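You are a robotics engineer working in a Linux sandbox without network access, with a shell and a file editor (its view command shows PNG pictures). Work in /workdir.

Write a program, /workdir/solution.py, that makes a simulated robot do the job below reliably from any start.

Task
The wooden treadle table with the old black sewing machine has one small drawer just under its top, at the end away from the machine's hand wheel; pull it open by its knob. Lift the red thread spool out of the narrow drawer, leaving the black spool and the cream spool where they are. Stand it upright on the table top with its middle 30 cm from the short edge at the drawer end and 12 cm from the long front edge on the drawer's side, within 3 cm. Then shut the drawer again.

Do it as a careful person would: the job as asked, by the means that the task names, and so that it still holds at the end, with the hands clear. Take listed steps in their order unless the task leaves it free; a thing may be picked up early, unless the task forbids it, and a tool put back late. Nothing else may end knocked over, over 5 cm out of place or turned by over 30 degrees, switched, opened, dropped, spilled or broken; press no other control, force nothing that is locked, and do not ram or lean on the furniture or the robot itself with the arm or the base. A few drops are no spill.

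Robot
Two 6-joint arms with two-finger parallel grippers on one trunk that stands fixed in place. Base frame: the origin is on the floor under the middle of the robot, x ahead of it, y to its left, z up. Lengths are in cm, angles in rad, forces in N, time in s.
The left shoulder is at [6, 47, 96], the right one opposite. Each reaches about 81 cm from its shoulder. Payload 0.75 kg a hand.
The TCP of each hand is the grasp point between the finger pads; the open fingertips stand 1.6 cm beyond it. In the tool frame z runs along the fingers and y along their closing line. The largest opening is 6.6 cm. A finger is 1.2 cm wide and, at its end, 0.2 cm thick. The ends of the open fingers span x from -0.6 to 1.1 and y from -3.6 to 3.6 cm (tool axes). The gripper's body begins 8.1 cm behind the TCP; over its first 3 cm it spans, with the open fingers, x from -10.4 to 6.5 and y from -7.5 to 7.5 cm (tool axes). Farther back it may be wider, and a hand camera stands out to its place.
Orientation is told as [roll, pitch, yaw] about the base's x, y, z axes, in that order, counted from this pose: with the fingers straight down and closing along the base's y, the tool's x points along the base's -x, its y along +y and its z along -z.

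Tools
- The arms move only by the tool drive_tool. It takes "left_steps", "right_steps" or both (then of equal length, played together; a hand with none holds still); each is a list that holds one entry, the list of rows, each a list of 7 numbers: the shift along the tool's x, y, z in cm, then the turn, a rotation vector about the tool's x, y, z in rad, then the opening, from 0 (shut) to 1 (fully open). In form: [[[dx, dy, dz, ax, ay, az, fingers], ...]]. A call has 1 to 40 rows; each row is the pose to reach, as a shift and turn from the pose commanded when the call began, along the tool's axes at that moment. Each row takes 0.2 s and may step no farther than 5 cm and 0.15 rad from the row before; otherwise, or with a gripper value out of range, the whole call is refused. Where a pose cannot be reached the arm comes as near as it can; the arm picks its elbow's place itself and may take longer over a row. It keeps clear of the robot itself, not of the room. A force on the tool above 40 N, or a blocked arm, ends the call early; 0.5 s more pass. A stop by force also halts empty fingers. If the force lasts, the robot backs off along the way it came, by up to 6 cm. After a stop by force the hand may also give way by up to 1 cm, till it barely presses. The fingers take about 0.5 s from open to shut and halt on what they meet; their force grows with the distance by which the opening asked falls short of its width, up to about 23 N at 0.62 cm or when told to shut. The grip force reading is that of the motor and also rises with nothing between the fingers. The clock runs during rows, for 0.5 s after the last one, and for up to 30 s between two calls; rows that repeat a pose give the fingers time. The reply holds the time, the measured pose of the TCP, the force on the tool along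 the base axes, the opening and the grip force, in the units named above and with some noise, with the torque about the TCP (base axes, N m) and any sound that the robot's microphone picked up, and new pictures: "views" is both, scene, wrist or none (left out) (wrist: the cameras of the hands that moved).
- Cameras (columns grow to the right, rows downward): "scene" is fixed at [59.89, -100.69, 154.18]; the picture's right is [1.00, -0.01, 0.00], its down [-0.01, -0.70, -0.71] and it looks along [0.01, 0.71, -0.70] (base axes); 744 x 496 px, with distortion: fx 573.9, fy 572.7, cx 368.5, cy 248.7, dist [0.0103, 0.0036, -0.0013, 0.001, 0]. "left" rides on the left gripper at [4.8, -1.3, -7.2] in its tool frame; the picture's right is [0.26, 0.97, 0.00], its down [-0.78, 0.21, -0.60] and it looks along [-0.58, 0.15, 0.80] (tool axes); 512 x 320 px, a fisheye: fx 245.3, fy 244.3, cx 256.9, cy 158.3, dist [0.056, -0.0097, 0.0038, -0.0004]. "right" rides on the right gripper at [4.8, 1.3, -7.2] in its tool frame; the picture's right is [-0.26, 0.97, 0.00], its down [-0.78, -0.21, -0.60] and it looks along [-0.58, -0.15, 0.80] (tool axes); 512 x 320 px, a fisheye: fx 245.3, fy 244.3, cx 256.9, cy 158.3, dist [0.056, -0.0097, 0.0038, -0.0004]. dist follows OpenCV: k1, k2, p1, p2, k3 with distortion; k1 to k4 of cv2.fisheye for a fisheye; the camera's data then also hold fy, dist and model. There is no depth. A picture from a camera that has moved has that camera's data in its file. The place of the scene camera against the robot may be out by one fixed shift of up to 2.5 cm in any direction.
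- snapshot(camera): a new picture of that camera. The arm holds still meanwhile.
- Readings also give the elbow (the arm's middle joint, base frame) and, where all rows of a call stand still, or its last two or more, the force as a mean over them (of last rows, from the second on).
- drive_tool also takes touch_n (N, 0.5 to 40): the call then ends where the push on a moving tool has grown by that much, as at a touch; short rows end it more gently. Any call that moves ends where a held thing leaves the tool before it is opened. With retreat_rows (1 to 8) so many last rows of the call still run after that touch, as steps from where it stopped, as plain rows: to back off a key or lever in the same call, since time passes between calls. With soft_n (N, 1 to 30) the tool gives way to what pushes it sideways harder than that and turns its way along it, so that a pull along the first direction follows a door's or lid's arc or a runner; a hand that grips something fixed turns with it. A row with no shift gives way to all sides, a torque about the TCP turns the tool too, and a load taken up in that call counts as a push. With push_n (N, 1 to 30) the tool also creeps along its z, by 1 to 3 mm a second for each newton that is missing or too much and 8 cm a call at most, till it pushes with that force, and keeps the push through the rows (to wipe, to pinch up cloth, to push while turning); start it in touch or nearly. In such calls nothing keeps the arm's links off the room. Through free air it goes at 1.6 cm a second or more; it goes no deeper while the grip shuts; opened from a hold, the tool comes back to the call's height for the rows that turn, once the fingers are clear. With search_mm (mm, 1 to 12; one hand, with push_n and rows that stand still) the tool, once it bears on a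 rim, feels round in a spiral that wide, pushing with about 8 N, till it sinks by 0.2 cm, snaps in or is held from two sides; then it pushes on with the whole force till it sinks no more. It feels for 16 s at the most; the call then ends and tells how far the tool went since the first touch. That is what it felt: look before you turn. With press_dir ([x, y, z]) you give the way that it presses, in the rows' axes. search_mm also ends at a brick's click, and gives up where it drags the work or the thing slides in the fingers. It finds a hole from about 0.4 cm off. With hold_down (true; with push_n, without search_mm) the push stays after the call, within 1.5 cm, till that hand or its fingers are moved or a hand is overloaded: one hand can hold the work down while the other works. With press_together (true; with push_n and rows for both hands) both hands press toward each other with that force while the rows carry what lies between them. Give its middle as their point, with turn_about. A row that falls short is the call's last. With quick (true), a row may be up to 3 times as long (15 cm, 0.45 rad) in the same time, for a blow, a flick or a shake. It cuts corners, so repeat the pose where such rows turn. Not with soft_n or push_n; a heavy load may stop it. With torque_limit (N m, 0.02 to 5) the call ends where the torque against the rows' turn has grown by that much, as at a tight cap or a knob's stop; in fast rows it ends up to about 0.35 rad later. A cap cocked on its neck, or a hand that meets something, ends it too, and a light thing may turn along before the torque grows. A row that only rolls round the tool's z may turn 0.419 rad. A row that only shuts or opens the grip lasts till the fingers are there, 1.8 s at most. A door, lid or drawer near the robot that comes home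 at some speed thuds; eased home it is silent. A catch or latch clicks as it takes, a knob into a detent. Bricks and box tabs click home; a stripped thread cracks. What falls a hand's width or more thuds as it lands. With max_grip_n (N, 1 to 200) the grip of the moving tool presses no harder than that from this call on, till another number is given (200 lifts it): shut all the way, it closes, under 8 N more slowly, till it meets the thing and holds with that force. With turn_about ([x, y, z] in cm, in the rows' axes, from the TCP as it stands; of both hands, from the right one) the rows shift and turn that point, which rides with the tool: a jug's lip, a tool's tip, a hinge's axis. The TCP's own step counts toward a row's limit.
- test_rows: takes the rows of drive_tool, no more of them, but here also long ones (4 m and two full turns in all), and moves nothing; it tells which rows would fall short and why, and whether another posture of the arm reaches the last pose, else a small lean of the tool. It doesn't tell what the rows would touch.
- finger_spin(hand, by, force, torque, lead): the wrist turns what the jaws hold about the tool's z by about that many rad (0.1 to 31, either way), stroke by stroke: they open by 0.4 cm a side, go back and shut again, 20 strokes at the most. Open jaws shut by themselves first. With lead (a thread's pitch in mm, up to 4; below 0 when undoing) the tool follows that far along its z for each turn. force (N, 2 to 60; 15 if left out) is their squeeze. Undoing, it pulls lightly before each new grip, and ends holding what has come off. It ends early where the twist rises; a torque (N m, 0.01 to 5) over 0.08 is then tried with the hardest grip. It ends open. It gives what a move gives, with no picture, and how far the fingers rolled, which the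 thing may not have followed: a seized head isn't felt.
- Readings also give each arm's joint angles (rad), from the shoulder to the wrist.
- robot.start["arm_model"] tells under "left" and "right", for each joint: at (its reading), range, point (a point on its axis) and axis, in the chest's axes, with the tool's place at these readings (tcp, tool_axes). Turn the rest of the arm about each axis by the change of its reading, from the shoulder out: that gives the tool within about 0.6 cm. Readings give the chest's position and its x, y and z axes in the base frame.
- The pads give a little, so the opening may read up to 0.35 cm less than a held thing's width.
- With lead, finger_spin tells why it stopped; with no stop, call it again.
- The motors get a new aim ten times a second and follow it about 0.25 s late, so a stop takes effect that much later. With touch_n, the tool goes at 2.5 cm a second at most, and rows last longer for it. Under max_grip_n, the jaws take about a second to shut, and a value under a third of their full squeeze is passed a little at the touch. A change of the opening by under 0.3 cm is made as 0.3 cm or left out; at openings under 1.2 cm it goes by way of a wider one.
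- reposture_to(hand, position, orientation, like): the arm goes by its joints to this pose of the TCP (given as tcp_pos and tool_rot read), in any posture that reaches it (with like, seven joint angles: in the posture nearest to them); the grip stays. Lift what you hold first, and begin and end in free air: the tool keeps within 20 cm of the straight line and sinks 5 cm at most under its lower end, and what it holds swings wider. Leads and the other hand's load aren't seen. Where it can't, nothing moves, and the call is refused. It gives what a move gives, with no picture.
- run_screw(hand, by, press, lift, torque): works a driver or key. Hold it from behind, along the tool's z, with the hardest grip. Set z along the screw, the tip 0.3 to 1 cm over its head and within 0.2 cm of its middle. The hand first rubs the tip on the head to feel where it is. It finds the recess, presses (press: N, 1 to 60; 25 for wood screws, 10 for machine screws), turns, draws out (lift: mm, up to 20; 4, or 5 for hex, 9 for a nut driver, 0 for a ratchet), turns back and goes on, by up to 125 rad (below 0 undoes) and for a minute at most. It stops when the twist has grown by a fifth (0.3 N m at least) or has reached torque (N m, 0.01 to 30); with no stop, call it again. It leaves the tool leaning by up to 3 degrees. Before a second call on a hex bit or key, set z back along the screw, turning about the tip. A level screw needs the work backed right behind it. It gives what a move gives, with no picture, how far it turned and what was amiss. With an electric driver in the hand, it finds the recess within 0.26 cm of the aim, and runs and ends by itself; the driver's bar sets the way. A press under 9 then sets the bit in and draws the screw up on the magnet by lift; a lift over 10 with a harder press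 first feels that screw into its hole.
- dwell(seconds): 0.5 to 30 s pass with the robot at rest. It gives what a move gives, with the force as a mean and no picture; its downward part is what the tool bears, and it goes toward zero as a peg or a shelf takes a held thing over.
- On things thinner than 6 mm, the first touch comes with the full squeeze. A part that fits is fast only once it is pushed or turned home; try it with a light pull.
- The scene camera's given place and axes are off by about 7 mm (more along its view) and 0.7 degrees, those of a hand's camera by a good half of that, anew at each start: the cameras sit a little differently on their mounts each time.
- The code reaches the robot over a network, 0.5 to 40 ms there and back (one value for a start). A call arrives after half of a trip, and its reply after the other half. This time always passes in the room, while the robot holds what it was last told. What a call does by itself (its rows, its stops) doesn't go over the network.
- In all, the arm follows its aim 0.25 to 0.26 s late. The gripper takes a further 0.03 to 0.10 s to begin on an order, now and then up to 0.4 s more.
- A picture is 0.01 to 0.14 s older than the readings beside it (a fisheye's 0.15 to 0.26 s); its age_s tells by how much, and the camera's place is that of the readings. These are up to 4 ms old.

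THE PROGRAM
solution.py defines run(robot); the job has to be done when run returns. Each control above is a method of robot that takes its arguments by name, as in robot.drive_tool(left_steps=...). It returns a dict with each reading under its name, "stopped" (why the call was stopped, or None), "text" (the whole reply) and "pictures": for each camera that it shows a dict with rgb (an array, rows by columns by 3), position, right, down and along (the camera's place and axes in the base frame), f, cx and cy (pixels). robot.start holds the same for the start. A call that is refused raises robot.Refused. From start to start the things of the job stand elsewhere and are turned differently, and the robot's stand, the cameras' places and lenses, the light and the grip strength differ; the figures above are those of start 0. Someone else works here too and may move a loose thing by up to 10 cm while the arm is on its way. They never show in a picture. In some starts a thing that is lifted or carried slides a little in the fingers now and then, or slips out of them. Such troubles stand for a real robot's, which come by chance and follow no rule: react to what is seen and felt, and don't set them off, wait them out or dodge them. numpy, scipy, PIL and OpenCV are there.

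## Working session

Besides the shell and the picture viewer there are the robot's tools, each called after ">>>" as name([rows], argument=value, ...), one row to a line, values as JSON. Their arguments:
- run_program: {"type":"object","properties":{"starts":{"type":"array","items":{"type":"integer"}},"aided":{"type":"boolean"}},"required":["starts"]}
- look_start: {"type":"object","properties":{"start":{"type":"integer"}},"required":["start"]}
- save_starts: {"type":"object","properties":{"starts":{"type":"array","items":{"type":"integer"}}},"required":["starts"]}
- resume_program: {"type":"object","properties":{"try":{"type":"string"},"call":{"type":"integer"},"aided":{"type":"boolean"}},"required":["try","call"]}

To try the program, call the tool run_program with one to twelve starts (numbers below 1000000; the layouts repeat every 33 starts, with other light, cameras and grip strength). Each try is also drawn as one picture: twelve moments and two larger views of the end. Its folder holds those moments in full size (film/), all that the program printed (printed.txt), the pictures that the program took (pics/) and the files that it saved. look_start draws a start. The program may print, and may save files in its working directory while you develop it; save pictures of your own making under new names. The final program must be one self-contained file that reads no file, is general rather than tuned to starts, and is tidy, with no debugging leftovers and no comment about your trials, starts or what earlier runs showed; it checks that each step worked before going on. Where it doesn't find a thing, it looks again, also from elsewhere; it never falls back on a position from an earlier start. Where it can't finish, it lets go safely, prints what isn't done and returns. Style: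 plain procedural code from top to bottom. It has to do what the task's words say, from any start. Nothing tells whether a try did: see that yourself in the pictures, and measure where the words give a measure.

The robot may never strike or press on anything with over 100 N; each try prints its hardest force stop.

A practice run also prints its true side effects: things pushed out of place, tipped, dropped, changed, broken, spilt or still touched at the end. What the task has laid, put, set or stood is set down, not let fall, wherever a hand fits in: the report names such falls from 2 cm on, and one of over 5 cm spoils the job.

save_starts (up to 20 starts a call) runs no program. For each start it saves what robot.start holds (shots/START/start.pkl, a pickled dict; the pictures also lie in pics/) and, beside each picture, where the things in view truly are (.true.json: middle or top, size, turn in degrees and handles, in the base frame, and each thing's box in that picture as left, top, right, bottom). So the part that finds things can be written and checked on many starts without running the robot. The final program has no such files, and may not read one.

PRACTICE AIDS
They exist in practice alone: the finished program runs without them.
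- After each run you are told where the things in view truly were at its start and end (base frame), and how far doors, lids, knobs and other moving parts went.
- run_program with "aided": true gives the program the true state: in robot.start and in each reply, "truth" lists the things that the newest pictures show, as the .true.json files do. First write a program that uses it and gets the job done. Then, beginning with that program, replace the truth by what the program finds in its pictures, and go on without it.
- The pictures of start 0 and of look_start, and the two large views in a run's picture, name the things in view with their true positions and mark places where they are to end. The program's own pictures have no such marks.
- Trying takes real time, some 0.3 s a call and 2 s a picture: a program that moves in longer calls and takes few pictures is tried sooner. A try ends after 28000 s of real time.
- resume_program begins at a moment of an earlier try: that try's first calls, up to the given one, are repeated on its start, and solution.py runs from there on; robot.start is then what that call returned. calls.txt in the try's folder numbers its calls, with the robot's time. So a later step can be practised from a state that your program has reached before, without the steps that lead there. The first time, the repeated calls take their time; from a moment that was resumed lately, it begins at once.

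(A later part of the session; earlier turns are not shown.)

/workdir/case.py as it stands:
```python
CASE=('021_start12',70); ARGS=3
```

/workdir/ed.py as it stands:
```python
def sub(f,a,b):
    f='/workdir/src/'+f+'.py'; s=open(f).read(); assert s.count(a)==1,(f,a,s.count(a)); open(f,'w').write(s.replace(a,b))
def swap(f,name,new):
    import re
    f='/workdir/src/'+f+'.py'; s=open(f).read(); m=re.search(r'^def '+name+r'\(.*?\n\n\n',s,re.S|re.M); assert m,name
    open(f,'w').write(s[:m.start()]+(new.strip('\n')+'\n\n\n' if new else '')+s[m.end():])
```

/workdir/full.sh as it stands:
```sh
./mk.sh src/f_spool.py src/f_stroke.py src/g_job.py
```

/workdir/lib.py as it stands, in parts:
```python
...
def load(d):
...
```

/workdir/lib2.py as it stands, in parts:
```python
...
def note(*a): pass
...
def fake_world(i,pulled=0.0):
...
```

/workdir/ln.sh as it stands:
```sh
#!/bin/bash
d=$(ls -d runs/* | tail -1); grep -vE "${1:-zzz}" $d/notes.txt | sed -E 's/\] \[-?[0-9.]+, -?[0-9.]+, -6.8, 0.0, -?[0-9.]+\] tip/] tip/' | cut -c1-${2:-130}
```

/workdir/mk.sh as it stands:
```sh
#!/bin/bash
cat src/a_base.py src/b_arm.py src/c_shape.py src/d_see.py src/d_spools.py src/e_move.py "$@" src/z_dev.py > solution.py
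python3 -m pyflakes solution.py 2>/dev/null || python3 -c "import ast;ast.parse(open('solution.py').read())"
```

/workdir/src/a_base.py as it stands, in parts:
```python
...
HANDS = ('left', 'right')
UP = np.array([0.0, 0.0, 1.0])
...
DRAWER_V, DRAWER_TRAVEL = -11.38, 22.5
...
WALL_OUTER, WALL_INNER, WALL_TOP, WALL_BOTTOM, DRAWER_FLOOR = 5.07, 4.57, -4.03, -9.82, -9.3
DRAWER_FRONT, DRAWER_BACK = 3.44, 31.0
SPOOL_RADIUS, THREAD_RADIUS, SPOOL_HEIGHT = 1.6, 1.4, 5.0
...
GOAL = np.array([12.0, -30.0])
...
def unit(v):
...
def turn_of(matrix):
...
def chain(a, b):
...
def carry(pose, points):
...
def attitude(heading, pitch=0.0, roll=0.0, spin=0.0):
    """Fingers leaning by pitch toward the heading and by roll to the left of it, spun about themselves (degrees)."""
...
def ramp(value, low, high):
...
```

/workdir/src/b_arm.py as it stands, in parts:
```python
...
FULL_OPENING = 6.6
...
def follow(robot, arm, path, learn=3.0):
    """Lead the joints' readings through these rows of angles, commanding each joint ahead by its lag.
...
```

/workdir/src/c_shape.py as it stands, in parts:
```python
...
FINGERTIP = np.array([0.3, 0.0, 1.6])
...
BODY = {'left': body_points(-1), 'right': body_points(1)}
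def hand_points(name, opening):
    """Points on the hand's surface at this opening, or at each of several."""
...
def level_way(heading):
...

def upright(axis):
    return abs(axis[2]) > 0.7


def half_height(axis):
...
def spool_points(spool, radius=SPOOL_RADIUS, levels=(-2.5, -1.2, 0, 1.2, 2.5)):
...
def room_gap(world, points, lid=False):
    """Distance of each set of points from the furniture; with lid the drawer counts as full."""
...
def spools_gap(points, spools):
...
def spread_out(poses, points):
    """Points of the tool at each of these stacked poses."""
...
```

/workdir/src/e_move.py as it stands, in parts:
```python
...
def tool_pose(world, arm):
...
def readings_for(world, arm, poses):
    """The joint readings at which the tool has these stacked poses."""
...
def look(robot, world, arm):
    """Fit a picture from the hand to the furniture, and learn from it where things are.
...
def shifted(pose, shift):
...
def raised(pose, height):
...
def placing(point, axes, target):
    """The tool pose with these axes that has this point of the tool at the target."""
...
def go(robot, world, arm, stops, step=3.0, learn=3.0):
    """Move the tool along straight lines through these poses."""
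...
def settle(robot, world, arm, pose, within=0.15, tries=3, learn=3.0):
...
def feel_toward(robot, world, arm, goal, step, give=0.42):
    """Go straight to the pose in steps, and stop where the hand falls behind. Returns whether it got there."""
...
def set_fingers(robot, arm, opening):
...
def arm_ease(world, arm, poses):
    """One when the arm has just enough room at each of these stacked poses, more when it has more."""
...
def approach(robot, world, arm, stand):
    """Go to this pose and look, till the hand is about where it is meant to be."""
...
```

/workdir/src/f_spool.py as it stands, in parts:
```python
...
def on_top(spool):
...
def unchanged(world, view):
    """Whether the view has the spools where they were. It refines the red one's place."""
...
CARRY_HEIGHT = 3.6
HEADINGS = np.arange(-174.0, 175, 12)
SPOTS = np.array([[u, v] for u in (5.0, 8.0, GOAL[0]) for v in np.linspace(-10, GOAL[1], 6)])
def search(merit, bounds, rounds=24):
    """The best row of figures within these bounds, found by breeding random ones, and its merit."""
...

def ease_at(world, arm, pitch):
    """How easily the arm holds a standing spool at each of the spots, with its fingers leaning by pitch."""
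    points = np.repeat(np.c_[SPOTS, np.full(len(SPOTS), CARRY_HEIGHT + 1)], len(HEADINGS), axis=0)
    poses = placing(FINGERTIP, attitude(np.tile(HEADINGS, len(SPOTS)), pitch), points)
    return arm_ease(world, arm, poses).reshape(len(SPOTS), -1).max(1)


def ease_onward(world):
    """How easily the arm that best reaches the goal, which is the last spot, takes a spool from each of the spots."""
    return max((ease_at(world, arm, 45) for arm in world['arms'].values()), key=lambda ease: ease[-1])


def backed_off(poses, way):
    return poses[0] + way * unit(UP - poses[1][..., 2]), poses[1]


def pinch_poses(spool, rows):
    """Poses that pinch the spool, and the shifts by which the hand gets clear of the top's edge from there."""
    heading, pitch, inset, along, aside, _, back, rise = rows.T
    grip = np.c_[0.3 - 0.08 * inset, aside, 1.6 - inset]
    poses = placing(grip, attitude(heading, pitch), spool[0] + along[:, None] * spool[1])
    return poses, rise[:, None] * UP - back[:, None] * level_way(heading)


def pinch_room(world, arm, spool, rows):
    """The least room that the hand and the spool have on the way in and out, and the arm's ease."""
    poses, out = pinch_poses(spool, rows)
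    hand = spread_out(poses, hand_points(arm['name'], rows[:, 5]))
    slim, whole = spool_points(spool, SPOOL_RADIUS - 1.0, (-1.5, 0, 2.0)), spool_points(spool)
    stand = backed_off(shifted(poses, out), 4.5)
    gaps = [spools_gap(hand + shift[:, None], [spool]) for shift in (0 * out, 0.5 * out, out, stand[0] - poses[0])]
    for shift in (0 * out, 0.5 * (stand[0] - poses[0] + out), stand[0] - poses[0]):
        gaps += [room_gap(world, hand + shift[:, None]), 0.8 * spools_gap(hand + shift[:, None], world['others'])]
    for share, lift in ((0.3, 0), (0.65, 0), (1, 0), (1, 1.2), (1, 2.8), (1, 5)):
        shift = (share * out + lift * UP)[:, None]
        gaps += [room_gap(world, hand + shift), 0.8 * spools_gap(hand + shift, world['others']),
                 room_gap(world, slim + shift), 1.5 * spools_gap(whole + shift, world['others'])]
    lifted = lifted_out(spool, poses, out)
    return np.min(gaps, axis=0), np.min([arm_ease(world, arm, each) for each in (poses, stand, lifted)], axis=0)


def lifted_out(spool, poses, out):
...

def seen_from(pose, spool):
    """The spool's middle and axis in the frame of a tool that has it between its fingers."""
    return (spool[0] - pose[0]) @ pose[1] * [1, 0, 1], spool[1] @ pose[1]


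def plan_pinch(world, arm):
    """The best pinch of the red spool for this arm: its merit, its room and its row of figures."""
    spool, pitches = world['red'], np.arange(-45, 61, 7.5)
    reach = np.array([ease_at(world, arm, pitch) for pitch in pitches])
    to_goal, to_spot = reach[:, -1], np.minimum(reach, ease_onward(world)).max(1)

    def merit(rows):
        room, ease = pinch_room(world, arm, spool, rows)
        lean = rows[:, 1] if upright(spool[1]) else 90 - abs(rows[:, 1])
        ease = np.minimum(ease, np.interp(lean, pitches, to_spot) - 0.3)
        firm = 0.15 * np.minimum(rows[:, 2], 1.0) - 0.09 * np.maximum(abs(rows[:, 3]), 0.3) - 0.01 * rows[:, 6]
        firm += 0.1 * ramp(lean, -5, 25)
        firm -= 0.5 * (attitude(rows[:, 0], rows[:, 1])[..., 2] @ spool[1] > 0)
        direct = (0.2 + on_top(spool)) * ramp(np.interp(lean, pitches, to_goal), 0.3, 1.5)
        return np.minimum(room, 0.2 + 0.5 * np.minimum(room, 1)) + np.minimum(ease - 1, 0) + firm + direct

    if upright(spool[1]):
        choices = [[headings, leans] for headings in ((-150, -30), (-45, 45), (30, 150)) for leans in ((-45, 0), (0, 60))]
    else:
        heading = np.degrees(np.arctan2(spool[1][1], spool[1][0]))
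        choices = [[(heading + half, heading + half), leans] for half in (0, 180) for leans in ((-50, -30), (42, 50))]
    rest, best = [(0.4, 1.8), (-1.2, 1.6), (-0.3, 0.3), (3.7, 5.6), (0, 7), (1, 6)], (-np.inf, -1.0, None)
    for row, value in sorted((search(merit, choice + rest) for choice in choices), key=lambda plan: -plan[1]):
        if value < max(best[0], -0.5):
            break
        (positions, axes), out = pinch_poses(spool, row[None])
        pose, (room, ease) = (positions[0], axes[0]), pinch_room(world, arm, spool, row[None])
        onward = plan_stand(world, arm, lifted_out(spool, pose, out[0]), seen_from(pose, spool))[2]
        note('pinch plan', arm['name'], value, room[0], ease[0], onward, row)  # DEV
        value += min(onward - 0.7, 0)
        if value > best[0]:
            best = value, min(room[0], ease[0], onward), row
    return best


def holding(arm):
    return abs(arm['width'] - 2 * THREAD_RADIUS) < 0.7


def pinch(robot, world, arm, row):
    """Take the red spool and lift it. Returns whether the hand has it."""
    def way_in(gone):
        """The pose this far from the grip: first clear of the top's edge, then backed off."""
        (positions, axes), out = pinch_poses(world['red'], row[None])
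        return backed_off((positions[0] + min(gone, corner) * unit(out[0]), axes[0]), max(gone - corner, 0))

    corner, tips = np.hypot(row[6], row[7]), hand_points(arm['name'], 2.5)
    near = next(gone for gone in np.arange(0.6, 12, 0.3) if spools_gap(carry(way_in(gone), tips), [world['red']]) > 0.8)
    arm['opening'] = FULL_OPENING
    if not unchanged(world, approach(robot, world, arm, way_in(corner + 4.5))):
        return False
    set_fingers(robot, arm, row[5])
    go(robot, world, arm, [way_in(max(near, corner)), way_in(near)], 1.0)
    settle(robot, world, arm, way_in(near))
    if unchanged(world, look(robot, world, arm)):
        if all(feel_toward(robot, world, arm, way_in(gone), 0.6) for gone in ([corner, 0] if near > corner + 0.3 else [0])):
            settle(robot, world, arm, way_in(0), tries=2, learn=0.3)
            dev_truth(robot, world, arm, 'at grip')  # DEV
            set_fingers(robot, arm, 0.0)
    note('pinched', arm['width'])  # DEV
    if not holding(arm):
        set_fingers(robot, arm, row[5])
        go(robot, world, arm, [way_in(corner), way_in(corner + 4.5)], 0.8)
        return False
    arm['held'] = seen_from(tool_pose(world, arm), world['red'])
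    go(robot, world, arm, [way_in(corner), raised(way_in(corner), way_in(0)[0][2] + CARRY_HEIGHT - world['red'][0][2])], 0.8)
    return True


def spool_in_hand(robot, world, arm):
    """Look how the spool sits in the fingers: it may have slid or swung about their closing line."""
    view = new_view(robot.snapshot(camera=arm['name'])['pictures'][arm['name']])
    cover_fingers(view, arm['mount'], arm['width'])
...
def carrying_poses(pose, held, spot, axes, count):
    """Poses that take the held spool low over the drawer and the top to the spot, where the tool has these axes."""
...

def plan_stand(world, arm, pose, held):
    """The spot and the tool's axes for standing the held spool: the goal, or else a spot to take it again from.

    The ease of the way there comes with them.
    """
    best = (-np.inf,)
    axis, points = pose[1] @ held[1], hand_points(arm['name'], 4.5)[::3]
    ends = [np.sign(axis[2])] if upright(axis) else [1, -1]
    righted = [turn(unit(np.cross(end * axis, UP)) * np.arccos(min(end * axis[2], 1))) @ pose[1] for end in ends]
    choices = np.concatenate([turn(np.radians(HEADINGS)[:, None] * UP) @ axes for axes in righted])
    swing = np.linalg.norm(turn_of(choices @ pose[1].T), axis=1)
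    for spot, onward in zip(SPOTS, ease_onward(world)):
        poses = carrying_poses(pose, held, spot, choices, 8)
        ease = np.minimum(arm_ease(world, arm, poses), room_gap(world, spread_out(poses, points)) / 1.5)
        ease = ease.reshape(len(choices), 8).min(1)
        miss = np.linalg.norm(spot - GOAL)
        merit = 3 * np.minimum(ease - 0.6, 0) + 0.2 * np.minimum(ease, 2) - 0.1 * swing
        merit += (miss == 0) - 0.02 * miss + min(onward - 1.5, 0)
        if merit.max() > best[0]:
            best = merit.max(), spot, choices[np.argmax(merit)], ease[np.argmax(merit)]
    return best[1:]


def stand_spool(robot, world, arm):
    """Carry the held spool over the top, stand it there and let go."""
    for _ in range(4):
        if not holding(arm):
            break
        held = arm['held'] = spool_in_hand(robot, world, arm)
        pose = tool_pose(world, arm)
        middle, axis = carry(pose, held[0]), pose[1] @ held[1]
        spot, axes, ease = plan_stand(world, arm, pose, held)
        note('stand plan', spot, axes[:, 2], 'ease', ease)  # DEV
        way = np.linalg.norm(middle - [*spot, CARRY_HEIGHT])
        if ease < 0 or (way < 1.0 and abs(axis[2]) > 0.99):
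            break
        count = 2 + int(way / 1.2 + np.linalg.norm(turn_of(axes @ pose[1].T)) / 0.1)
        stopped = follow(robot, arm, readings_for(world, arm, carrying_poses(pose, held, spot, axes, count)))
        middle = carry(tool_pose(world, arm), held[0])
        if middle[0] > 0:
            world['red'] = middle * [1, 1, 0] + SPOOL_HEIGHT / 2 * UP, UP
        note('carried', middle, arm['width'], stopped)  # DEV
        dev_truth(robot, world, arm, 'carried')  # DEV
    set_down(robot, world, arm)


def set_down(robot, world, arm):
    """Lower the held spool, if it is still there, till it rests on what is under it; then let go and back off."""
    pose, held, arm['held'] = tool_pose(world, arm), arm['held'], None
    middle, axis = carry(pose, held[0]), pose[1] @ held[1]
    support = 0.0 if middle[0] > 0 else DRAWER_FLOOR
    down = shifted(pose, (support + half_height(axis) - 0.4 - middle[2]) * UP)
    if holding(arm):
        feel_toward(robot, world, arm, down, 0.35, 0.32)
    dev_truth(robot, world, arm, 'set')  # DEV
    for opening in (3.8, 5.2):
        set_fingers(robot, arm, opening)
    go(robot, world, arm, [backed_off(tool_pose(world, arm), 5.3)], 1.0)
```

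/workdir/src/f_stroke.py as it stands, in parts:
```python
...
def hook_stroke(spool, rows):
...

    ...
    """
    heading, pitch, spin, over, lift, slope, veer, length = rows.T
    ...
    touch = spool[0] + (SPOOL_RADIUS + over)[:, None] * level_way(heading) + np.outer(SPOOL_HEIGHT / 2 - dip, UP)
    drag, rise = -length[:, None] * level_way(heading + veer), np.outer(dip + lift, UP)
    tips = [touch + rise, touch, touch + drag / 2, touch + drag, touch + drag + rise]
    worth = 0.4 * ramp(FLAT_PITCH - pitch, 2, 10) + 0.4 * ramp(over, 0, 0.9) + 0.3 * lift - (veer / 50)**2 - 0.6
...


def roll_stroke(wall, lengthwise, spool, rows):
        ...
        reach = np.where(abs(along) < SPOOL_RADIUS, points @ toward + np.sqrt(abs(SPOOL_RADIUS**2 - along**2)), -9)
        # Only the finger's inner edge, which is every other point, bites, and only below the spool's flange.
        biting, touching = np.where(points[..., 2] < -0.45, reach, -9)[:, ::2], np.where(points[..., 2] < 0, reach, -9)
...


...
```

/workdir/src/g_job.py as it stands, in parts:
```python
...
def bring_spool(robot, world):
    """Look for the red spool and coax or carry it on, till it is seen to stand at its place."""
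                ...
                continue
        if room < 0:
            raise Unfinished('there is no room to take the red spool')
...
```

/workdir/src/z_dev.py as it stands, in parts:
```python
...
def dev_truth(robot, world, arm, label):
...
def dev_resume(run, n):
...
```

```bash
cd /workdir; cp -r src src_bak5; cat > p1.py <<'EOF'
from ed import *
sub('f_stroke', """    drag, rise = -length[:, None] * level_way(heading + veer), np.outer(dip + lift, UP)
    tips = [touch + rise, touch, touch + drag / 2, touch + drag, touch + drag + rise]""",
"""    drag = -length[:, None] * level_way(heading + veer)
    tips = [touch + np.outer(dip + lift, UP), touch, touch + drag / 2, touch + drag, touch + drag + np.outer(dip + 0.7, UP)]""")
sub('f_stroke', "bites, and only below the spool's flange.", "bites, and only well below the spool's rim.")
swap('f_spool','ease_at','''
def ease_at(world, arm, pitch):
    """How easily the arm holds a spool at each of the spots and headings, with its fingers leaning by pitch."""
    points = np.repeat(np.c_[SPOTS, np.full(len(SPOTS), CARRY_HEIGHT + 1)], len(HEADINGS), axis=0)
    poses = placing(FINGERTIP, attitude(np.tile(HEADINGS, len(SPOTS)), pitch), points)
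    return arm_ease(world, arm, poses).reshape(len(SPOTS), -1)
''')
swap('f_spool','ease_onward','''
def ease_onward(world):
    """How easily the arm that best reaches the goal, which is the last spot, takes a spool from each of the spots."""
    return max((ease_at(world, arm, 45).max(1) for arm in world['arms'].values()), key=lambda ease: ease[-1])


def ease_to_stand_up(world, axes):
    """How easily an arm stands up a spool that lies at each of the spots along each of these axes."""
    eases = np.max([ease_at(world, arm, 45) for arm in world['arms'].values()], axis=0)
    return [np.interp(heading_of(-axes), HEADINGS, ease, period=360) for ease in eases]
''')
sub('c_shape','''def upright(axis):''','''def heading_of(way):
    return np.degrees(np.arctan2(way[..., 1], way[..., 0]))


def upright(axis):''')
swap('f_spool','pinch_poses','''
def pinch_poses(spool, rows):
    """Poses that pinch the spool, and the shifts by which the hand gets clear of the top's edge from there."""
    heading, pitch, roll, along, _, inset, aside, back, rise = rows.T
    grip = np.c_[0.3 - 0.08 * inset, aside, 1.6 - inset]
    poses = placing(grip, attitude(heading, pitch, roll), spool[0] + along[:, None] * spool[1])
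    return poses, rise[:, None] * UP - back[:, None] * level_way(heading)
''')
sub('f_spool',"hand_points(arm['name'], rows[:, 5]))","hand_points(arm['name'], rows[:, 4]))")
swap('f_spool','seen_from','''
def by_its_ends(axis):
    """Whether the fingers close on the ends of a spool that has this axis in the tool's frame."""
    return abs(axis[..., 1]) > 0.7


def seen_from(pose, spool):
    """The spool's middle and axis in the frame of a tool whose fingers have closed on it."""
    axis = spool[1] @ pose[1]
    return (spool[0] - pose[0]) @ pose[1] * [1, 0, 1], unit(axis * ([0, 1, 0] if by_its_ends(axis) else [1, 0, 1]))


def resting_pitches(axis):
    """The fingers' lean at which a held spool with this axis stands, and that at which it lies."""
    standing = np.where(by_its_ends(axis), 90, np.degrees(np.arctan2(-axis[..., 0], -axis[..., 2])))
    return standing, standing % 180 - 90


def pinch_choices(spool):
    """Ranges of heading, pitch, roll, place along the spool and opening, one set for each way to take it."""
    by_side = [(-1.2, 1.6), (3.7, 5.6)]
    if upright(spool[1]):
        return [[headings, leans, (0, 0), *by_side]
                for headings in ((-150, -30), (-45, 45), (30, 150)) for leans in ((-45, 0), (0, 60))]
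    ways = heading_of(spool[1]) + np.array([[-10, 10], [170, 190]])
    return ([[headings, leans, (-25, 25), *by_side] for headings in ways for leans in ((-50, -28), (-28, 40), (40, 50))]
            + [[headings + 90, (-45, 50), (0, 0), (0, 0), (6.0, FULL_OPENING)] for headings in ways])
''')
swap('f_spool','plan_pinch','''
def plan_pinch(world, arm):
    """The best pinch of the red spool for this arm: its merit, its room and its row of figures.

    A lying spool that can't be stood up from a pinch is taken so that it can be laid down more handily.
    """
    spool, pitches = world['red'], np.arange(-45, 61, 7.5)
    reach = np.array([ease_at(world, arm, pitch).max(1) for pitch in pitches])
    to_goal, to_spot = reach[:, -1], np.minimum(reach, ease_onward(world)).max(1)

    def merit(rows):
        heading, pitch, roll, along, _, inset, _, back, _ = rows.T
        room, ease = pinch_room(world, arm, spool, rows)
        standing, lying = resting_pitches(spool[1] @ attitude(heading, pitch, roll))
        stands = (standing > -48) & (standing < 62)
        lean = np.where(stands, standing, lying)
        ease = np.minimum(ease, np.interp(lean, pitches, to_spot) - 0.3)
        firm = 0.15 * np.minimum(inset, 1.0) - 0.09 * np.maximum(abs(along), 0.3) - 0.01 * back
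        firm += 0.1 * ramp(lean, -5, 25) - 0.002 * abs(roll)
        direct = np.where(stands, ramp(np.interp(lean, pitches, to_goal), 0.3, 1.5), -1) * (0.2 + on_top(spool))
        return np.minimum(room, 0.2 + 0.5 * np.minimum(room, 1)) + np.minimum(ease - 1, 0) + firm + direct

    rest, best = [(0.4, 1.8), (-0.3, 0.3), (0, 7), (1, 6)], (-np.inf, -1.0, None)
    for row, value in sorted((search(merit, choice + rest) for choice in pinch_choices(spool)), key=lambda plan: -plan[1]):
        if value < max(best[0], -1.5):
            break
        (positions, axes), out = pinch_poses(spool, row[None])
        pose, (room, ease) = (positions[0], axes[0]), pinch_room(world, arm, spool, row[None])
        onward = plan_stand(world, arm, lifted_out(spool, pose, out[0]), seen_from(pose, spool))[2]
        note('pinch plan', arm['name'], value, room[0], ease[0], onward, row)  # DEV
        value += min(onward - 0.7, 0)
        if value > best[0]:
            best = value, min(room[0], ease[0], onward), row
    return best
''')
swap('f_spool','holding','''
def holding(arm):
    """Whether the fingers are shut on something as wide as the spool."""
    return arm['held'] and abs(arm['width'] + 0.3 - (SPOOL_HEIGHT if by_its_ends(arm['held'][1]) else 2 * SPOOL_RADIUS)) < 0.7
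''')
swap('f_spool','pinch','''
def pinch(robot, world, arm, row):
    """Take the red spool and lift it. Returns whether the hand has it."""
    def way_in(gone):
        """The pose this far from the grip: first clear of the top's edge, then backed off."""
        (positions, axes), out = pinch_poses(world['red'], row[None])
        return backed_off((positions[0] + min(gone, corner) * unit(out[0]), axes[0]), max(gone - corner, 0))

    opening, corner, tips = row[4], np.hypot(*row[-2:]), hand_points(arm['name'], 2.5)
    near = next(gone for gone in np.arange(0.6, 12, 0.3) if spools_gap(carry(way_in(gone), tips), [world['red']]) > 0.8)
    arm['opening'] = FULL_OPENING
    if not unchanged(world, approach(robot, world, arm, way_in(corner + 4.5))):
        return False
    set_fingers(robot, arm, opening)
    go(robot, world, arm, [way_in(max(near, corner)), way_in(near)], 1.0)
    settle(robot, world, arm, way_in(near))
    if unchanged(world, look(robot, world, arm)):
        if all(feel_toward(robot, world, arm, way_in(gone), 0.6) for gone in ([corner, 0] if near > corner + 0.3 else [0])):
            settle(robot, world, arm, way_in(0), tries=2, learn=0.3)
            dev_truth(robot, world, arm, 'at grip')  # DEV
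            set_fingers(robot, arm, 0.0)
            arm['held'] = seen_from(tool_pose(world, arm), world['red'])
    note('pinched', arm['width'])  # DEV
    if holding(arm):
        go(robot, world, arm, [way_in(corner)], 0.8)
    if not holding(arm):
        arm['held'] = None
        set_fingers(robot, arm, opening)
        go(robot, world, arm, [way_in(corner), way_in(corner + 4.5)], 0.8)
        return False
    go(robot, world, arm, [raised(way_in(corner), way_in(0)[0][2] + CARRY_HEIGHT - world['red'][0][2])], 0.8)
    return True
''')
swap('f_spool','plan_stand','''
def plan_stand(world, arm, pose, held):
    """The spot and the tool's axes for setting the held spool down, and the ease of the way there.

    If it can't be stood at the goal, it is stood, or else laid, where it can be taken again.
    """
    best, points = (-np.inf, GOAL, pose[1], -1.0), hand_points(arm['name'], 4.5)[::3]
    for pitch, stands in zip(resting_pitches(held[1]), (True, False)):
        if not -55 < pitch < 70:
            continue
        choices = attitude(HEADINGS, pitch)
        swing = np.linalg.norm(turn_of(choices @ pose[1].T), axis=1)
        for spot, onward in zip(SPOTS, ease_onward(world) if stands else ease_to_stand_up(world, choices @ held[1])):
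            poses = carrying_poses(pose, held, spot, choices, 8)
            ease = np.minimum(arm_ease(world, arm, poses), room_gap(world, spread_out(poses, points)) / 1.5)
            ease = ease.reshape(len(choices), 8).min(1)
            miss = np.linalg.norm(spot - GOAL)
            merit = 3 * np.minimum(ease - 0.6, 0) + 0.2 * np.minimum(ease, 2) - 0.1 * swing + np.minimum(onward - 1.5, 0)
            merit += (miss == 0 if stands else -2) - 0.02 * miss
            if merit.max() > best[0]:
                best = merit.max(), spot, choices[np.argmax(merit)], ease[np.argmax(merit)]
    return best[1:]
''')
swap('f_spool','stand_spool','''
def stand_spool(robot, world, arm):
    """Carry the held spool over the top, set it down there and let go."""
    for _ in range(4):
        if not holding(arm):
            break
        held = arm['held'] = spool_in_hand(robot, world, arm)
        pose = tool_pose(world, arm)
        spot, axes, ease = plan_stand(world, arm, pose, held)
        note('stand plan', spot, axes[:, 2], 'ease', ease, 'axis', axes @ held[1])  # DEV
        way = np.linalg.norm(carry(pose, held[0]) - [*spot, CARRY_HEIGHT])
        if ease < 0 or (way < 1.0 and np.linalg.norm(axes[2] - pose[1][2]) < 0.14):
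            break
        count = 2 + int(way / 1.2 + np.linalg.norm(turn_of(axes @ pose[1].T)) / 0.1)
        stopped = follow(robot, arm, readings_for(world, arm, carrying_poses(pose, held, spot, axes, count)))
        middle, axis = carry(tool_pose(world, arm), held[0]), axes @ held[1]
        if middle[0] > 0:
            world['red'] = middle * [1, 1, 0] + half_height(axis) * UP, axis
        note('carried', middle, arm['width'], stopped)  # DEV
        dev_truth(robot, world, arm, 'carried')  # DEV
    set_down(robot, world, arm)
''')
swap('f_spool','set_down','''
def set_down(robot, world, arm):
    """Lower the held spool, if it is still there, till it rests on what is under it; then let go and back off."""
    pose, width = tool_pose(world, arm), arm['width']
    if holding(arm):
        middle, axis = chain(pose, arm['held'])
        support = 0.0 if middle[0] > 0 else DRAWER_FLOOR
        feel_toward(robot, world, arm, shifted(pose, (support + half_height(axis) - 0.4 - middle[2]) * UP), 0.35, 0.32)
        dev_truth(robot, world, arm, 'set')  # DEV
    arm['held'] = None
    for wider in (0.8, 2.2):
        set_fingers(robot, arm, min(width + wider, FULL_OPENING))
    go(robot, world, arm, [backed_off(tool_pose(world, arm), 5.3)], 1.0)
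''')
sub('g_job',"if room < 0:","if room < -0.2:")
EOF
PYTHONPATH=. python3 p1.py; ./full.sh
cat > r8.py <<'EOF'
from lib2 import *
S=pickle.load(open('survey.pkl','rb'))
import lib2
rng=np.random.default_rng(int(sys.argv[1]))
for k in range(int(sys.argv[2])):
    i=int(rng.integers(33))
    w=fake_world(i,22.5); w['others']=[(p-[.28,0,0],UP) for p in S[i]['spools'][1:]]; red=S[i]['spools'][0]-[.28,0,0]
    red[0]=min(red[0],-3)
    for _ in range(1000):
        a=level_way(rng.uniform(0,360)); m=red*[1,1,0]+a*rng.uniform(1,4)+rng.normal(size=3)*[.7,.7,0]+(DRAWER_FLOOR+1.6)*UP
        pts=spool_points((m,a))
        if abs(pts[:,1]-DRAWER_V).max()<WALL_INNER and pts[:,0].min()>DRAWER_FRONT-22.5 and spools_gap(pts,w['others'])>0: break
    else: continue
    w['red']=(m,a); t=time.time()
    P={n:plan_pinch(w,w['arms'][n]) for n in HANDS}; n=max(P,key=lambda n:P[n][0]); v,room,row=P[n]
    print(i,np.round(m[:2]-[0,DRAWER_V],1),round(float(heading_of(a))),n,round(v,2),round(room,2),None if row is None else np.round(row,1).tolist(),'%.1fs'%(time.time()-t),flush=True)
EOF
(python3 r8.py 1 16 > o1.txt 2>&1 &  python3 r8.py 2 16 > o2.txt 2>&1; wait); cat o1.txt o2.txt
```

```text
15 [-5.4  2.2] -18 right 0.15 0.3 [67.9, 27.9, 0.0, 0.0, 6.0, 0.4, -0.2, 0.0, 1.0] 17.0s
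16 [-5.   1.7] -166 right 0.2 -0.19 [-156.9, -28.5, 0.1, 0.3, 3.7, 0.8, -0.2, 0.0, 2.3] 17.3s
32 [-7.5 -0.6] 145 right 0.51 0.16 [135.6, -27.0, -16.8, 0.1, 3.7, 0.7, 0.0, 0.0, 4.8] 18.3s
4 [-8.8  1.9] 175 right 0.15 0.43 [270.1, -37.2, 0.0, 0.0, 6.4, 1.1, -0.2, 0.1, 2.4] 18.0s
30 [-5.3 -1. ] 152 left 0.08 0.18 [341.0, 18.0, -3.5, 0.1, 3.7, 0.4, 0.0, 0.3, 4.3] 16.9s
9 [-3.3  0.9] 2 left -0.38 -0.1 [192.1, -28.0, 3.5, 1.6, 3.9, 0.5, -0.3, 0.4, 1.2] 17.6s
25 [-14.2   1.4] 88 left 0.49 0.8 [97.0, 17.2, 5.2, 0.2, 5.0, 0.4, 0.0, 0.4, 3.9] 17.9s
12 [-3.4  1. ] -109 right 0.31 0.23 [-116.8, -29.5, 10.4, -0.8, 4.0, 0.9, 0.1, 0.2, 5.9] 18.3s
18 [-11.7  -1.5] -87 left 0.37 0.6 [-96.7, 21.8, -2.1, -1.2, 5.3, 0.7, -0.2, 1.5, 4.6] 18.2s
15 [-4.1  0.8] -13 right -0.1 0.13 [-3.5, 7.8, 9.8, 1.2, 3.8, 0.4, -0.1, 0.0, 2.7] 17.6s
30 [-4.6 -1.3] 137 left 0.15 0.34 [307.8, 21.7, 9.7, 1.5, 4.7, 0.4, 0.3, 0.0, 2.6] 18.0s
12 [-0.   1.3] 10 right -0.05 0.05 [5.1, 22.4, 8.8, -0.8, 3.7, 0.8, 0.1, 2.7, 1.8] 17.9s
12 [-4.6  1.3] -158 right -0.06 -0.35 [-147.7, -28.0, 10.6, -0.5, 3.7, 0.4, -0.3, 0.0, 1.2] 17.8s
7 [-8.9  0.8] 27 left 0.47 0.71 [290.0, -5.4, 0.0, 0.0, 6.6, 0.9, 0.0, 0.0, 1.4] 18.0s
27 [-12.6  -0. ] 12 left 0.01 0.1 [5.0, 10.8, -6.1, -0.4, 3.9, 0.8, 0.2, 1.8, 5.7] 18.0s
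20 [-16.4   0.4] 99 right -0.01 -0.37 [90.1, -28.0, -1.4, -0.2, 5.5, 1.5, -0.1, 0.1, 3.8] 18.2s
27 [-13.4   1.1] 68 left 0.28 0.46 [252.5, 10.0, 3.0, -0.8, 4.2, 0.5, 0.0, 0.2, 4.5] 18.0s
8 [ 0.1 -0.1] -12 left -0.03 0.1 [-6.2, 24.6, 3.6, -1.1, 3.8, 0.7, 0.2, 2.2, 6.0] 17.5s
19 [-1.1  1.3] -39 right -0.28 -0.16 [-38.6, 25.2, 22.3, -0.1, 3.7, 0.4, 0.1, 1.0, 1.5] 17.4s
16 [-4.4 -0.5] -115 right 0.37 0.57 [66.6, 18.9, -11.2, -0.3, 4.4, 0.4, -0.0, 0.0, 3.9] 18.5s
25 [-12.1  -1. ] -50 left 0.34 0.5 [120.4, -14.1, -4.0, 0.2, 4.5, 0.8, 0.0, 0.1, 1.3] 17.9s
19 [-5.4  2.7] 179 right -0.55 -0.03 [365.0, 12.4, 24.1, -0.8, 3.7, 0.5, 0.3, 1.1, 2.6] 18.1s
8 [-1.  2.] 14 left -0.19 -0.18 [9.5, 23.8, 12.9, -0.3, 3.7, 1.0, 0.3, 0.9, 5.6] 17.7s
3 [-14.1   0.6] 139 right 0.34 0.45 [128.7, 21.4, 6.6, 0.1, 4.3, 0.4, -0.0, 0.4, 6.0] 17.8s
11 [-2.4  2. ] 2 right -0.01 0.14 [3.3, 9.1, 18.1, -0.3, 3.7, 0.6, 0.1, 2.3, 3.0] 17.8s
6 [-15.6   1.7] -17 left -0.09 0.14 [-15.9, 4.5, 13.7, 1.0, 3.7, 0.4, 0.1, 0.1, 1.3] 18.1s
18 [-9.8 -0.5] -33 left 0.21 0.34 [137.0, 11.4, 10.5, -0.0, 4.1, 0.4, -0.0, 0.4, 5.0] 17.6s
30 [-5.1 -1.7] 171 left 0.02 0.09 [353.9, 16.3, -12.9, 0.4, 3.7, 0.8, -0.2, 0.3, 1.7] 17.7s
7 [-15.8  -1.4] -145 left 0.19 0.27 [-135.0, 24.6, -2.3, -0.4, 4.0, 0.4, 0.0, 0.2, 3.9] 18.8s
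32 [-7.2 -0.9] 129 left 0.47 0.73 [299.0, 16.7, 4.4, 0.3, 4.9, 0.5, -0.0, 0.4, 3.6] 18.5s
7 [-10.9   1.5] 88 left 0.6 1.01 [270.6, 9.8, 0.0, -0.2, 5.4, 0.5, -0.0, 0.0, 5.8] 17.1s
16 [-3.5 -1.7] -80 right 0.28 0.42 [-80.0, 14.8, 17.0, 0.1, 4.0, 0.4, -0.0, 0.3, 5.9] 17.7s
```

```bash
cd /workdir; cat > p2.py <<'EOF'
from ed import *
sub('f_spool','''        heading, pitch, roll, along, _, inset, _, back, _ = rows.T
        room, ease = pinch_room(world, arm, spool, rows)
        standing, lying = resting_pitches(spool[1] @ attitude(heading, pitch, roll))
        stands = (standing > -48) & (standing < 62)
        lean = np.where(stands, standing, lying)
''','''        _, _, roll, along, _, inset, _, back, _ = rows.T
        poses, (room, ease) = pinch_poses(spool, rows)[0], pinch_room(world, arm, spool, rows)
        stands = ((spread_out(poses, BODY[arm['name']]) - spool[0]) @ spool[1]).min(1) > 1 - SPOOL_HEIGHT / 2
        lean = np.where(stands, *resting_pitches(spool[1] @ poses[1]))
''')
sub('f_spool','''        direct = np.where(stands, ramp(np.interp(lean, pitches, to_goal), 0.3, 1.5), -1) * (0.2 + on_top(spool))
        return np.minimum(room, 0.2 + 0.5 * np.minimum(room, 1)) + np.minimum(ease - 1, 0) + firm + direct
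''','''        direct = (0.2 + on_top(spool)) * ramp(np.interp(lean, pitches, to_goal), 0.3, 1.5)
        direct = np.where(stands, direct, -float(on_top(spool) or upright(spool[1])))
        return np.interp(room, (-5, 0, 0.4, 1), (-10, 0, 0.4, 0.7)) + np.minimum(ease - 1, 0) + firm + direct
''')
sub('f_spool','''            ease = ease.reshape(len(choices), 8).min(1)
''','''            resting = placing(held[0], choices, [*spot, half_height(choices[0] @ held[1])])
            ease = np.minimum(ease.reshape(len(choices), 8).min(1), room_gap(world, spread_out(resting, points)) / 0.7)
''')
sub('f_spool','''        if not -55 < pitch < 70:''','''        if abs(pitch) > 70:''')
EOF
PYTHONPATH=. python3 p2.py; ./full.sh
(python3 r8.py 1 10 > o1.txt 2>&1 &  python3 r8.py 2 10 > o2.txt 2>&1; wait); cat o1.txt o2.txt
cat > e10.py <<'EOF'
def run(robot):
    world = dev_resume(*CASE)
    try: bring_spool(robot, world)
    except Unfinished as e: print(e)
EOF
echo "CASE=('029_start30',100)" > case.py; ./mk.sh src/f_spool.py src/f_stroke.py src/g_job.py e10.py case.py; grep -n mark runs/029_start30/notes.txt
```

```text
15 [-5.4  2.2] -18 right 0.34 0.29 [245.0, -23.1, 0.0, 0.0, 6.0, 0.4, 0.1, 0.0, 5.0] 17.5s
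16 [-5.   1.7] -166 right 0.26 0.2 [6.3, 12.8, 14.3, 0.3, 3.7, 0.4, -0.0, 1.0, 4.3] 17.5s
32 [-7.5 -0.6] 145 right 0.5 0.21 [135.2, -28.0, -18.7, 0.0, 4.2, 0.4, 0.2, 0.8, 6.0] 17.3s
4 [-8.8  1.9] 175 right 0.35 0.41 [270.1, -37.2, 0.0, 0.0, 6.5, 1.0, -0.3, 0.0, 1.0] 16.9s
30 [-5.3 -1. ] 152 left 0.32 0.24 [325.2, 19.2, 2.0, 0.7, 3.8, 0.4, 0.0, 0.0, 1.9] 17.3s
9 [-3.3  0.9] 2 left -0.28 -0.1 [192.1, -28.1, 3.5, 1.6, 3.7, 0.5, -0.2, 0.0, 2.3] 18.3s
25 [-14.2   1.4] 88 left 0.67 0.74 [95.3, 16.3, 4.8, 0.3, 4.8, 0.5, 0.0, 0.5, 3.5] 18.1s
12 [-3.4  1. ] -109 right 0.5 0.43 [63.4, 21.3, -14.7, 0.3, 4.3, 0.4, -0.0, 0.0, 5.6] 17.9s
18 [-11.7  -1.5] -87 left 0.57 0.65 [-96.7, 24.1, -3.7, -1.2, 4.9, 0.5, -0.1, 1.7, 6.0] 17.0s
15 [-4.1  0.8] -13 right 0.12 0.14 [-2.7, 4.4, 9.8, 0.8, 3.7, 0.4, -0.0, 0.6, 5.3] 17.3s
27 [-13.4   1.1] 68 left 0.48 0.45 [256.1, 10.9, 4.2, -0.6, 4.3, 0.5, -0.0, 0.0, 4.8] 18.0s
8 [ 0.1 -0.1] -12 left 0.17 0.1 [-2.3, 22.7, 0.1, -0.8, 3.9, 0.5, 0.2, 2.2, 5.6] 17.5s
19 [-1.1  1.3] -39 right -0.13 -0.09 [-49.2, 24.9, 24.0, -0.3, 3.7, 0.4, 0.2, 2.4, 5.6] 17.8s
16 [-4.4 -0.5] -115 right 0.49 0.56 [-109.5, -10.5, 12.5, -0.1, 4.5, 0.4, 0.0, 0.0, 4.1] 17.8s
25 [-12.1  -1. ] -50 left 0.53 0.51 [120.4, -14.8, -4.0, 0.3, 4.5, 0.7, 0.0, 0.1, 1.1] 18.0s
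19 [-5.4  2.7] 179 right -1.07 -0.3 [362.4, 6.6, 25.0, -0.7, 3.7, 0.5, 0.3, 3.5, 5.7] 17.8s
8 [-1.  2.] 14 left -0.22 -0.19 [12.5, 40.0, 7.1, -0.3, 3.7, 0.7, 0.3, 0.9, 6.0] 18.2s
3 [-14.1   0.6] 139 right 0.54 0.44 [128.6, 16.6, 4.7, -0.2, 4.3, 0.6, -0.0, 0.1, 5.6] 17.9s
11 [-2.4  2. ] 2 right 0.22 0.17 [1.6, 9.2, 19.0, -0.3, 3.7, 0.5, 0.1, 0.6, 3.8] 17.4s
6 [-15.6   1.7] -17 left 0.11 0.13 [-17.4, 5.1, 14.1, 0.9, 3.7, 0.4, 0.2, 0.4, 2.6] 17.2s
46:[48] mark
84:[73] mark
113:[100] mark
```

>>> resume_program(try="029_start30", call=100, aided=true)

```text
start 30: the program ran to its end; ended at 492 s after 138 calls; force stops 0; side effects: none; picture: runs/030_start30/film.png
truly, at the start (base frame, cm): treadle table drawer middle [60.1, -2.3, 68.4], slid to 0.0 (shut 0.0, open 22.5); treadle table top top [55.9, -29.7, 76.0], turned -115.0 degrees; old sewing machine hand wheel middle [56.9, -54.6, 89.2], turned to -0.0 degrees (shut 0.0, open 360.0)
truly, at the end (base frame, cm): treadle table drawer middle [39.7, 7.2, 68.4], slid to 22.5 (shut 0.0, open 22.5); thread spool middle [50.6, -18.0, 78.5], turned -78.0 degrees; treadle table top top [55.9, -29.7, 76.0], turned -115.0 degrees; thread spool middle [47.3, 6.4, 69.2], turned -135.0 degrees; thread spool middle [36.3, 11.9, 69.2], turned -128.0 degrees
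truly, parts that move: treadle table drawer slides from 0 (shut) to 225 (open) mm: 0 at the start, 0 to 225 on the way, 225 at the end; old sewing machine hand wheel turns from 0 (shut) to 360 (open) degrees: -0 at the start, -0 to -0 on the way, -0 at the end
```

```bash
cd /workdir; ./ln.sh "feel|look|path|vantage" 200
```

```text
[6] standing [-1.2, -8.83, 71.47, -4.05] [-13.55, -8.52, 45.86, -1.05]
[6] red in drawer [-13.55, -8.52, -6.8, 0.0, 0.0, 1.0, 45.86, -1.05] [-9.94, -12.69, -7.7, -0.69, 0.72, 0.0, 51.39, 32.4]
[6] mark
[6] pinch plan left 0.57 0.47 1.32 1.26 [303.84, 20.9, 3.93, 0.45, 4.48, 0.6, -0.05, 0.0, 1.23]
[8] red again [-9.97, -12.76, -7.7, -0.03, -0.07, 31.87, 0.85]
[14] red again [-9.91, -12.76, -7.7, 0.06, -0.0, 27.47, 0.73]
[22] TRUE at grip [-9.9, -12.67, -7.7, 90.0, 16.0] tip [-10.11, -12.5, -8.25] low [-13.06, -14.5, -8.49]
[23] pinched 3.07
[26] in hand [-0.17, -0.0, 1.2] [0.93, -0.0, -0.36] [-0.14, 0.14, 0.23, -0.03] 34.8 [30.4]
[26] stand plan [5.0, -14.0] [0.25, -0.22, -0.94] ease 1.39 axis [-0.74, 0.67, 0.0]
[27] carried [5.02, -13.83, 3.51] 3.0 None
[28] TRUE carried [4.7, -13.47, 3.7, 88.0, 25.0] tip [4.53, -13.6, 3.07] low [6.92, -10.93, 3.07]
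[29] in hand [-0.33, 0.14, 1.35] [0.94, 0.0, -0.33] [0.07, -0.08, 0.01, 0.0] 35.53 [31.52]
[29] stand plan [5.0, -14.0] [0.25, -0.22, -0.94] ease 1.34 axis [-0.74, 0.67, 0.0]
[37] TRUE set [4.65, -13.6, 1.6, 89.0, 25.0] tip [4.4, -13.79, 0.95] low [6.78, -11.11, 0.93]
[44] red on top [4.8, -13.6, 1.6, -0.76, 0.65, 0.0, 52.82, 32.63]
[44] mark
[44] pinch plan left 0.83 1.0 2.17 1.13 [138.68, -32.9, -0.02, -0.26, 5.49, 0.41, 0.05, 0.0, 6.0]
[44] pinch plan right -0.27 0.8 1.03 1.37 [129.2, 37.82, -3.23, -0.15, 5.1, 0.4, -0.03, 0.01, 5.95]
[46] red again [4.77, -13.71, 1.6, -0.03, -0.11, 23.0, 1.0]
[49] red again [4.8, -13.64, 1.6, 0.03, 0.07, 22.62, 1.0]
[57] TRUE at grip [4.56, -13.65, 1.6, 90.0, 24.0] tip [4.98, -13.77, 1.1] low [7.34, -11.08, 1.08]
[58] pinched 3.0
[61] in hand [0.45, 0.0, 1.03] [-0.84, 0.0, -0.54] [-0.37, 0.03, 0.26, -0.0] 22.82 [12.85]
[61] stand plan [5.0, -26.0] [0.84, -0.09, -0.54] ease 1.28 axis [0.0, -0.0, 1.0]
[62] carried [5.1, -25.89, 3.52] 3.0 None
[63] TRUE carried [5.3, -25.88, 2.9, 3.0, -75.0] tip [5.23, -25.94, 3.17] low [4.87, -29.5, 3.13]
[64] in hand [0.08, 0.03, 1.29] [-0.84, 0.0, -0.54] [0.23, 0.01, 0.08, -0.0] 20.6 [16.98]
[64] stand plan [5.0, -26.0] [0.84, -0.09, -0.54] ease 1.67 axis [-0.0, -0.0, 1.0]
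[68] TRUE set [5.44, -25.93, 2.6, 2.0, -75.0] tip [5.36, -25.99, 2.78] low [5.01, -29.56, 2.75]
[75] red on top [5.51, -26.03, 2.5, 0.0, 0.0, 1.0, 82.13, 32.33]
[75] mark
[75] pinch plan left 0.92 1.11 1.24 1.51 [-40.09, 48.54, 0.0, 0.02, 5.6, 1.36, 0.13, 0.0, 2.95]
[75] pinch plan left 0.92 1.07 1.26 1.44 [-32.44, 46.69, 0.0, -0.14, 5.6, 1.25, 0.17, 0.0, 2.45]
[75] pinch plan right 2.12 1.03 2.37 1.56 [-38.08, 26.1, 0.0, -0.02, 5.39, 1.1, 0.07, 0.0, 3.24]
[75] pinch plan right 2.12 1.01 4.56 1.4 [1.36, 47.79, 0.0, -0.15, 5.37, 1.33, -0.09, 0.0, 6.0]
[75] pinch plan right 2.12 1.14 3.13 1.53 [36.78, 25.83, 0.0, -0.05, 5.54, 1.12, -0.03, 0.0, 3.51]
[86] red again [5.48, -26.17, 2.5, -0.03, -0.14, 37.32, 1.0]
[91] red again [5.55, -26.18, 2.5, 0.07, -0.01, 37.36, 1.0]
[96] pinched 5.41
[102] red on top [5.53, -25.86, 2.5, 0.0, 0.0, 1.0, 48.35, 21.19]
[102] mark
[102] pinch plan left 0.92 1.22 1.34 1.45 [-45.25, 52.97, 0.0, 0.13, 5.6, 1.07, 0.02, 0.0, 2.04]
[102] pinch plan left 0.92 1.06 1.34 1.53 [-45.0, 49.06, 0.0, 0.23, 5.28, 1.07, -0.01, 0.0, 1.89]
[102] pinch plan right 2.12 1.14 1.12 1.49 [-30.0, 46.81, 0.0, 0.23, 5.6, 1.65, 0.04, 0.0, 5.99]
[102] pinch plan right 2.12 1.09 1.45 1.59 [45.0, 34.82, 0.0, 0.07, 5.6, 1.16, 0.11, 0.0, 6.0]
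[102] pinch plan right 2.12 1.13 1.76 1.51 [86.74, 32.5, 0.0, 0.02, 5.6, 1.22, -0.08, 0.0, 4.57]
[109] red again [5.51, -26.1, 2.5, -0.02, -0.24, 28.9, 0.92]
[118] TRUE at grip [5.35, -25.97, 2.5, 0.0, -76.0] tip [6.47, -26.75, 1.39] low [8.24, -23.64, 1.38]
[119] pinched 2.9
[122] in hand [0.28, 0.0, -0.0] [-0.73, -0.0, -0.68] [-0.01, -0.05, -0.04, 0.0] 20.22 [18.78]
[122] stand plan [12.0, -30.0] [0.63, -0.36, -0.68] ease 1.39 axis [0.0, -0.0, 1.0]
[123] carried [12.13, -29.91, 3.6] 2.9 None
[124] TRUE carried [11.95, -29.73, 3.6, 0.0, -77.0] tip [13.18, -30.45, 2.44] low [11.38, -33.55, 2.42]
[125] in hand [0.27, -0.05, -0.05] [-0.73, 0.0, -0.68] [-0.38, 0.0, 0.34, 0.0] 18.32 [16.51]
[125] stand plan [12.0, -30.0] [0.63, -0.37, -0.68] ease 1.34 axis [-0.0, -0.0, 1.0]
[131] TRUE set [12.04, -29.69, 2.5, 0.0, -78.0] tip [13.28, -30.44, 1.3] low [11.5, -33.54, 1.28]
[138] red on top [12.1, -29.6, 2.5, 0.0, 0.0, 1.0, 37.6, 16.47]
[138] mark
```

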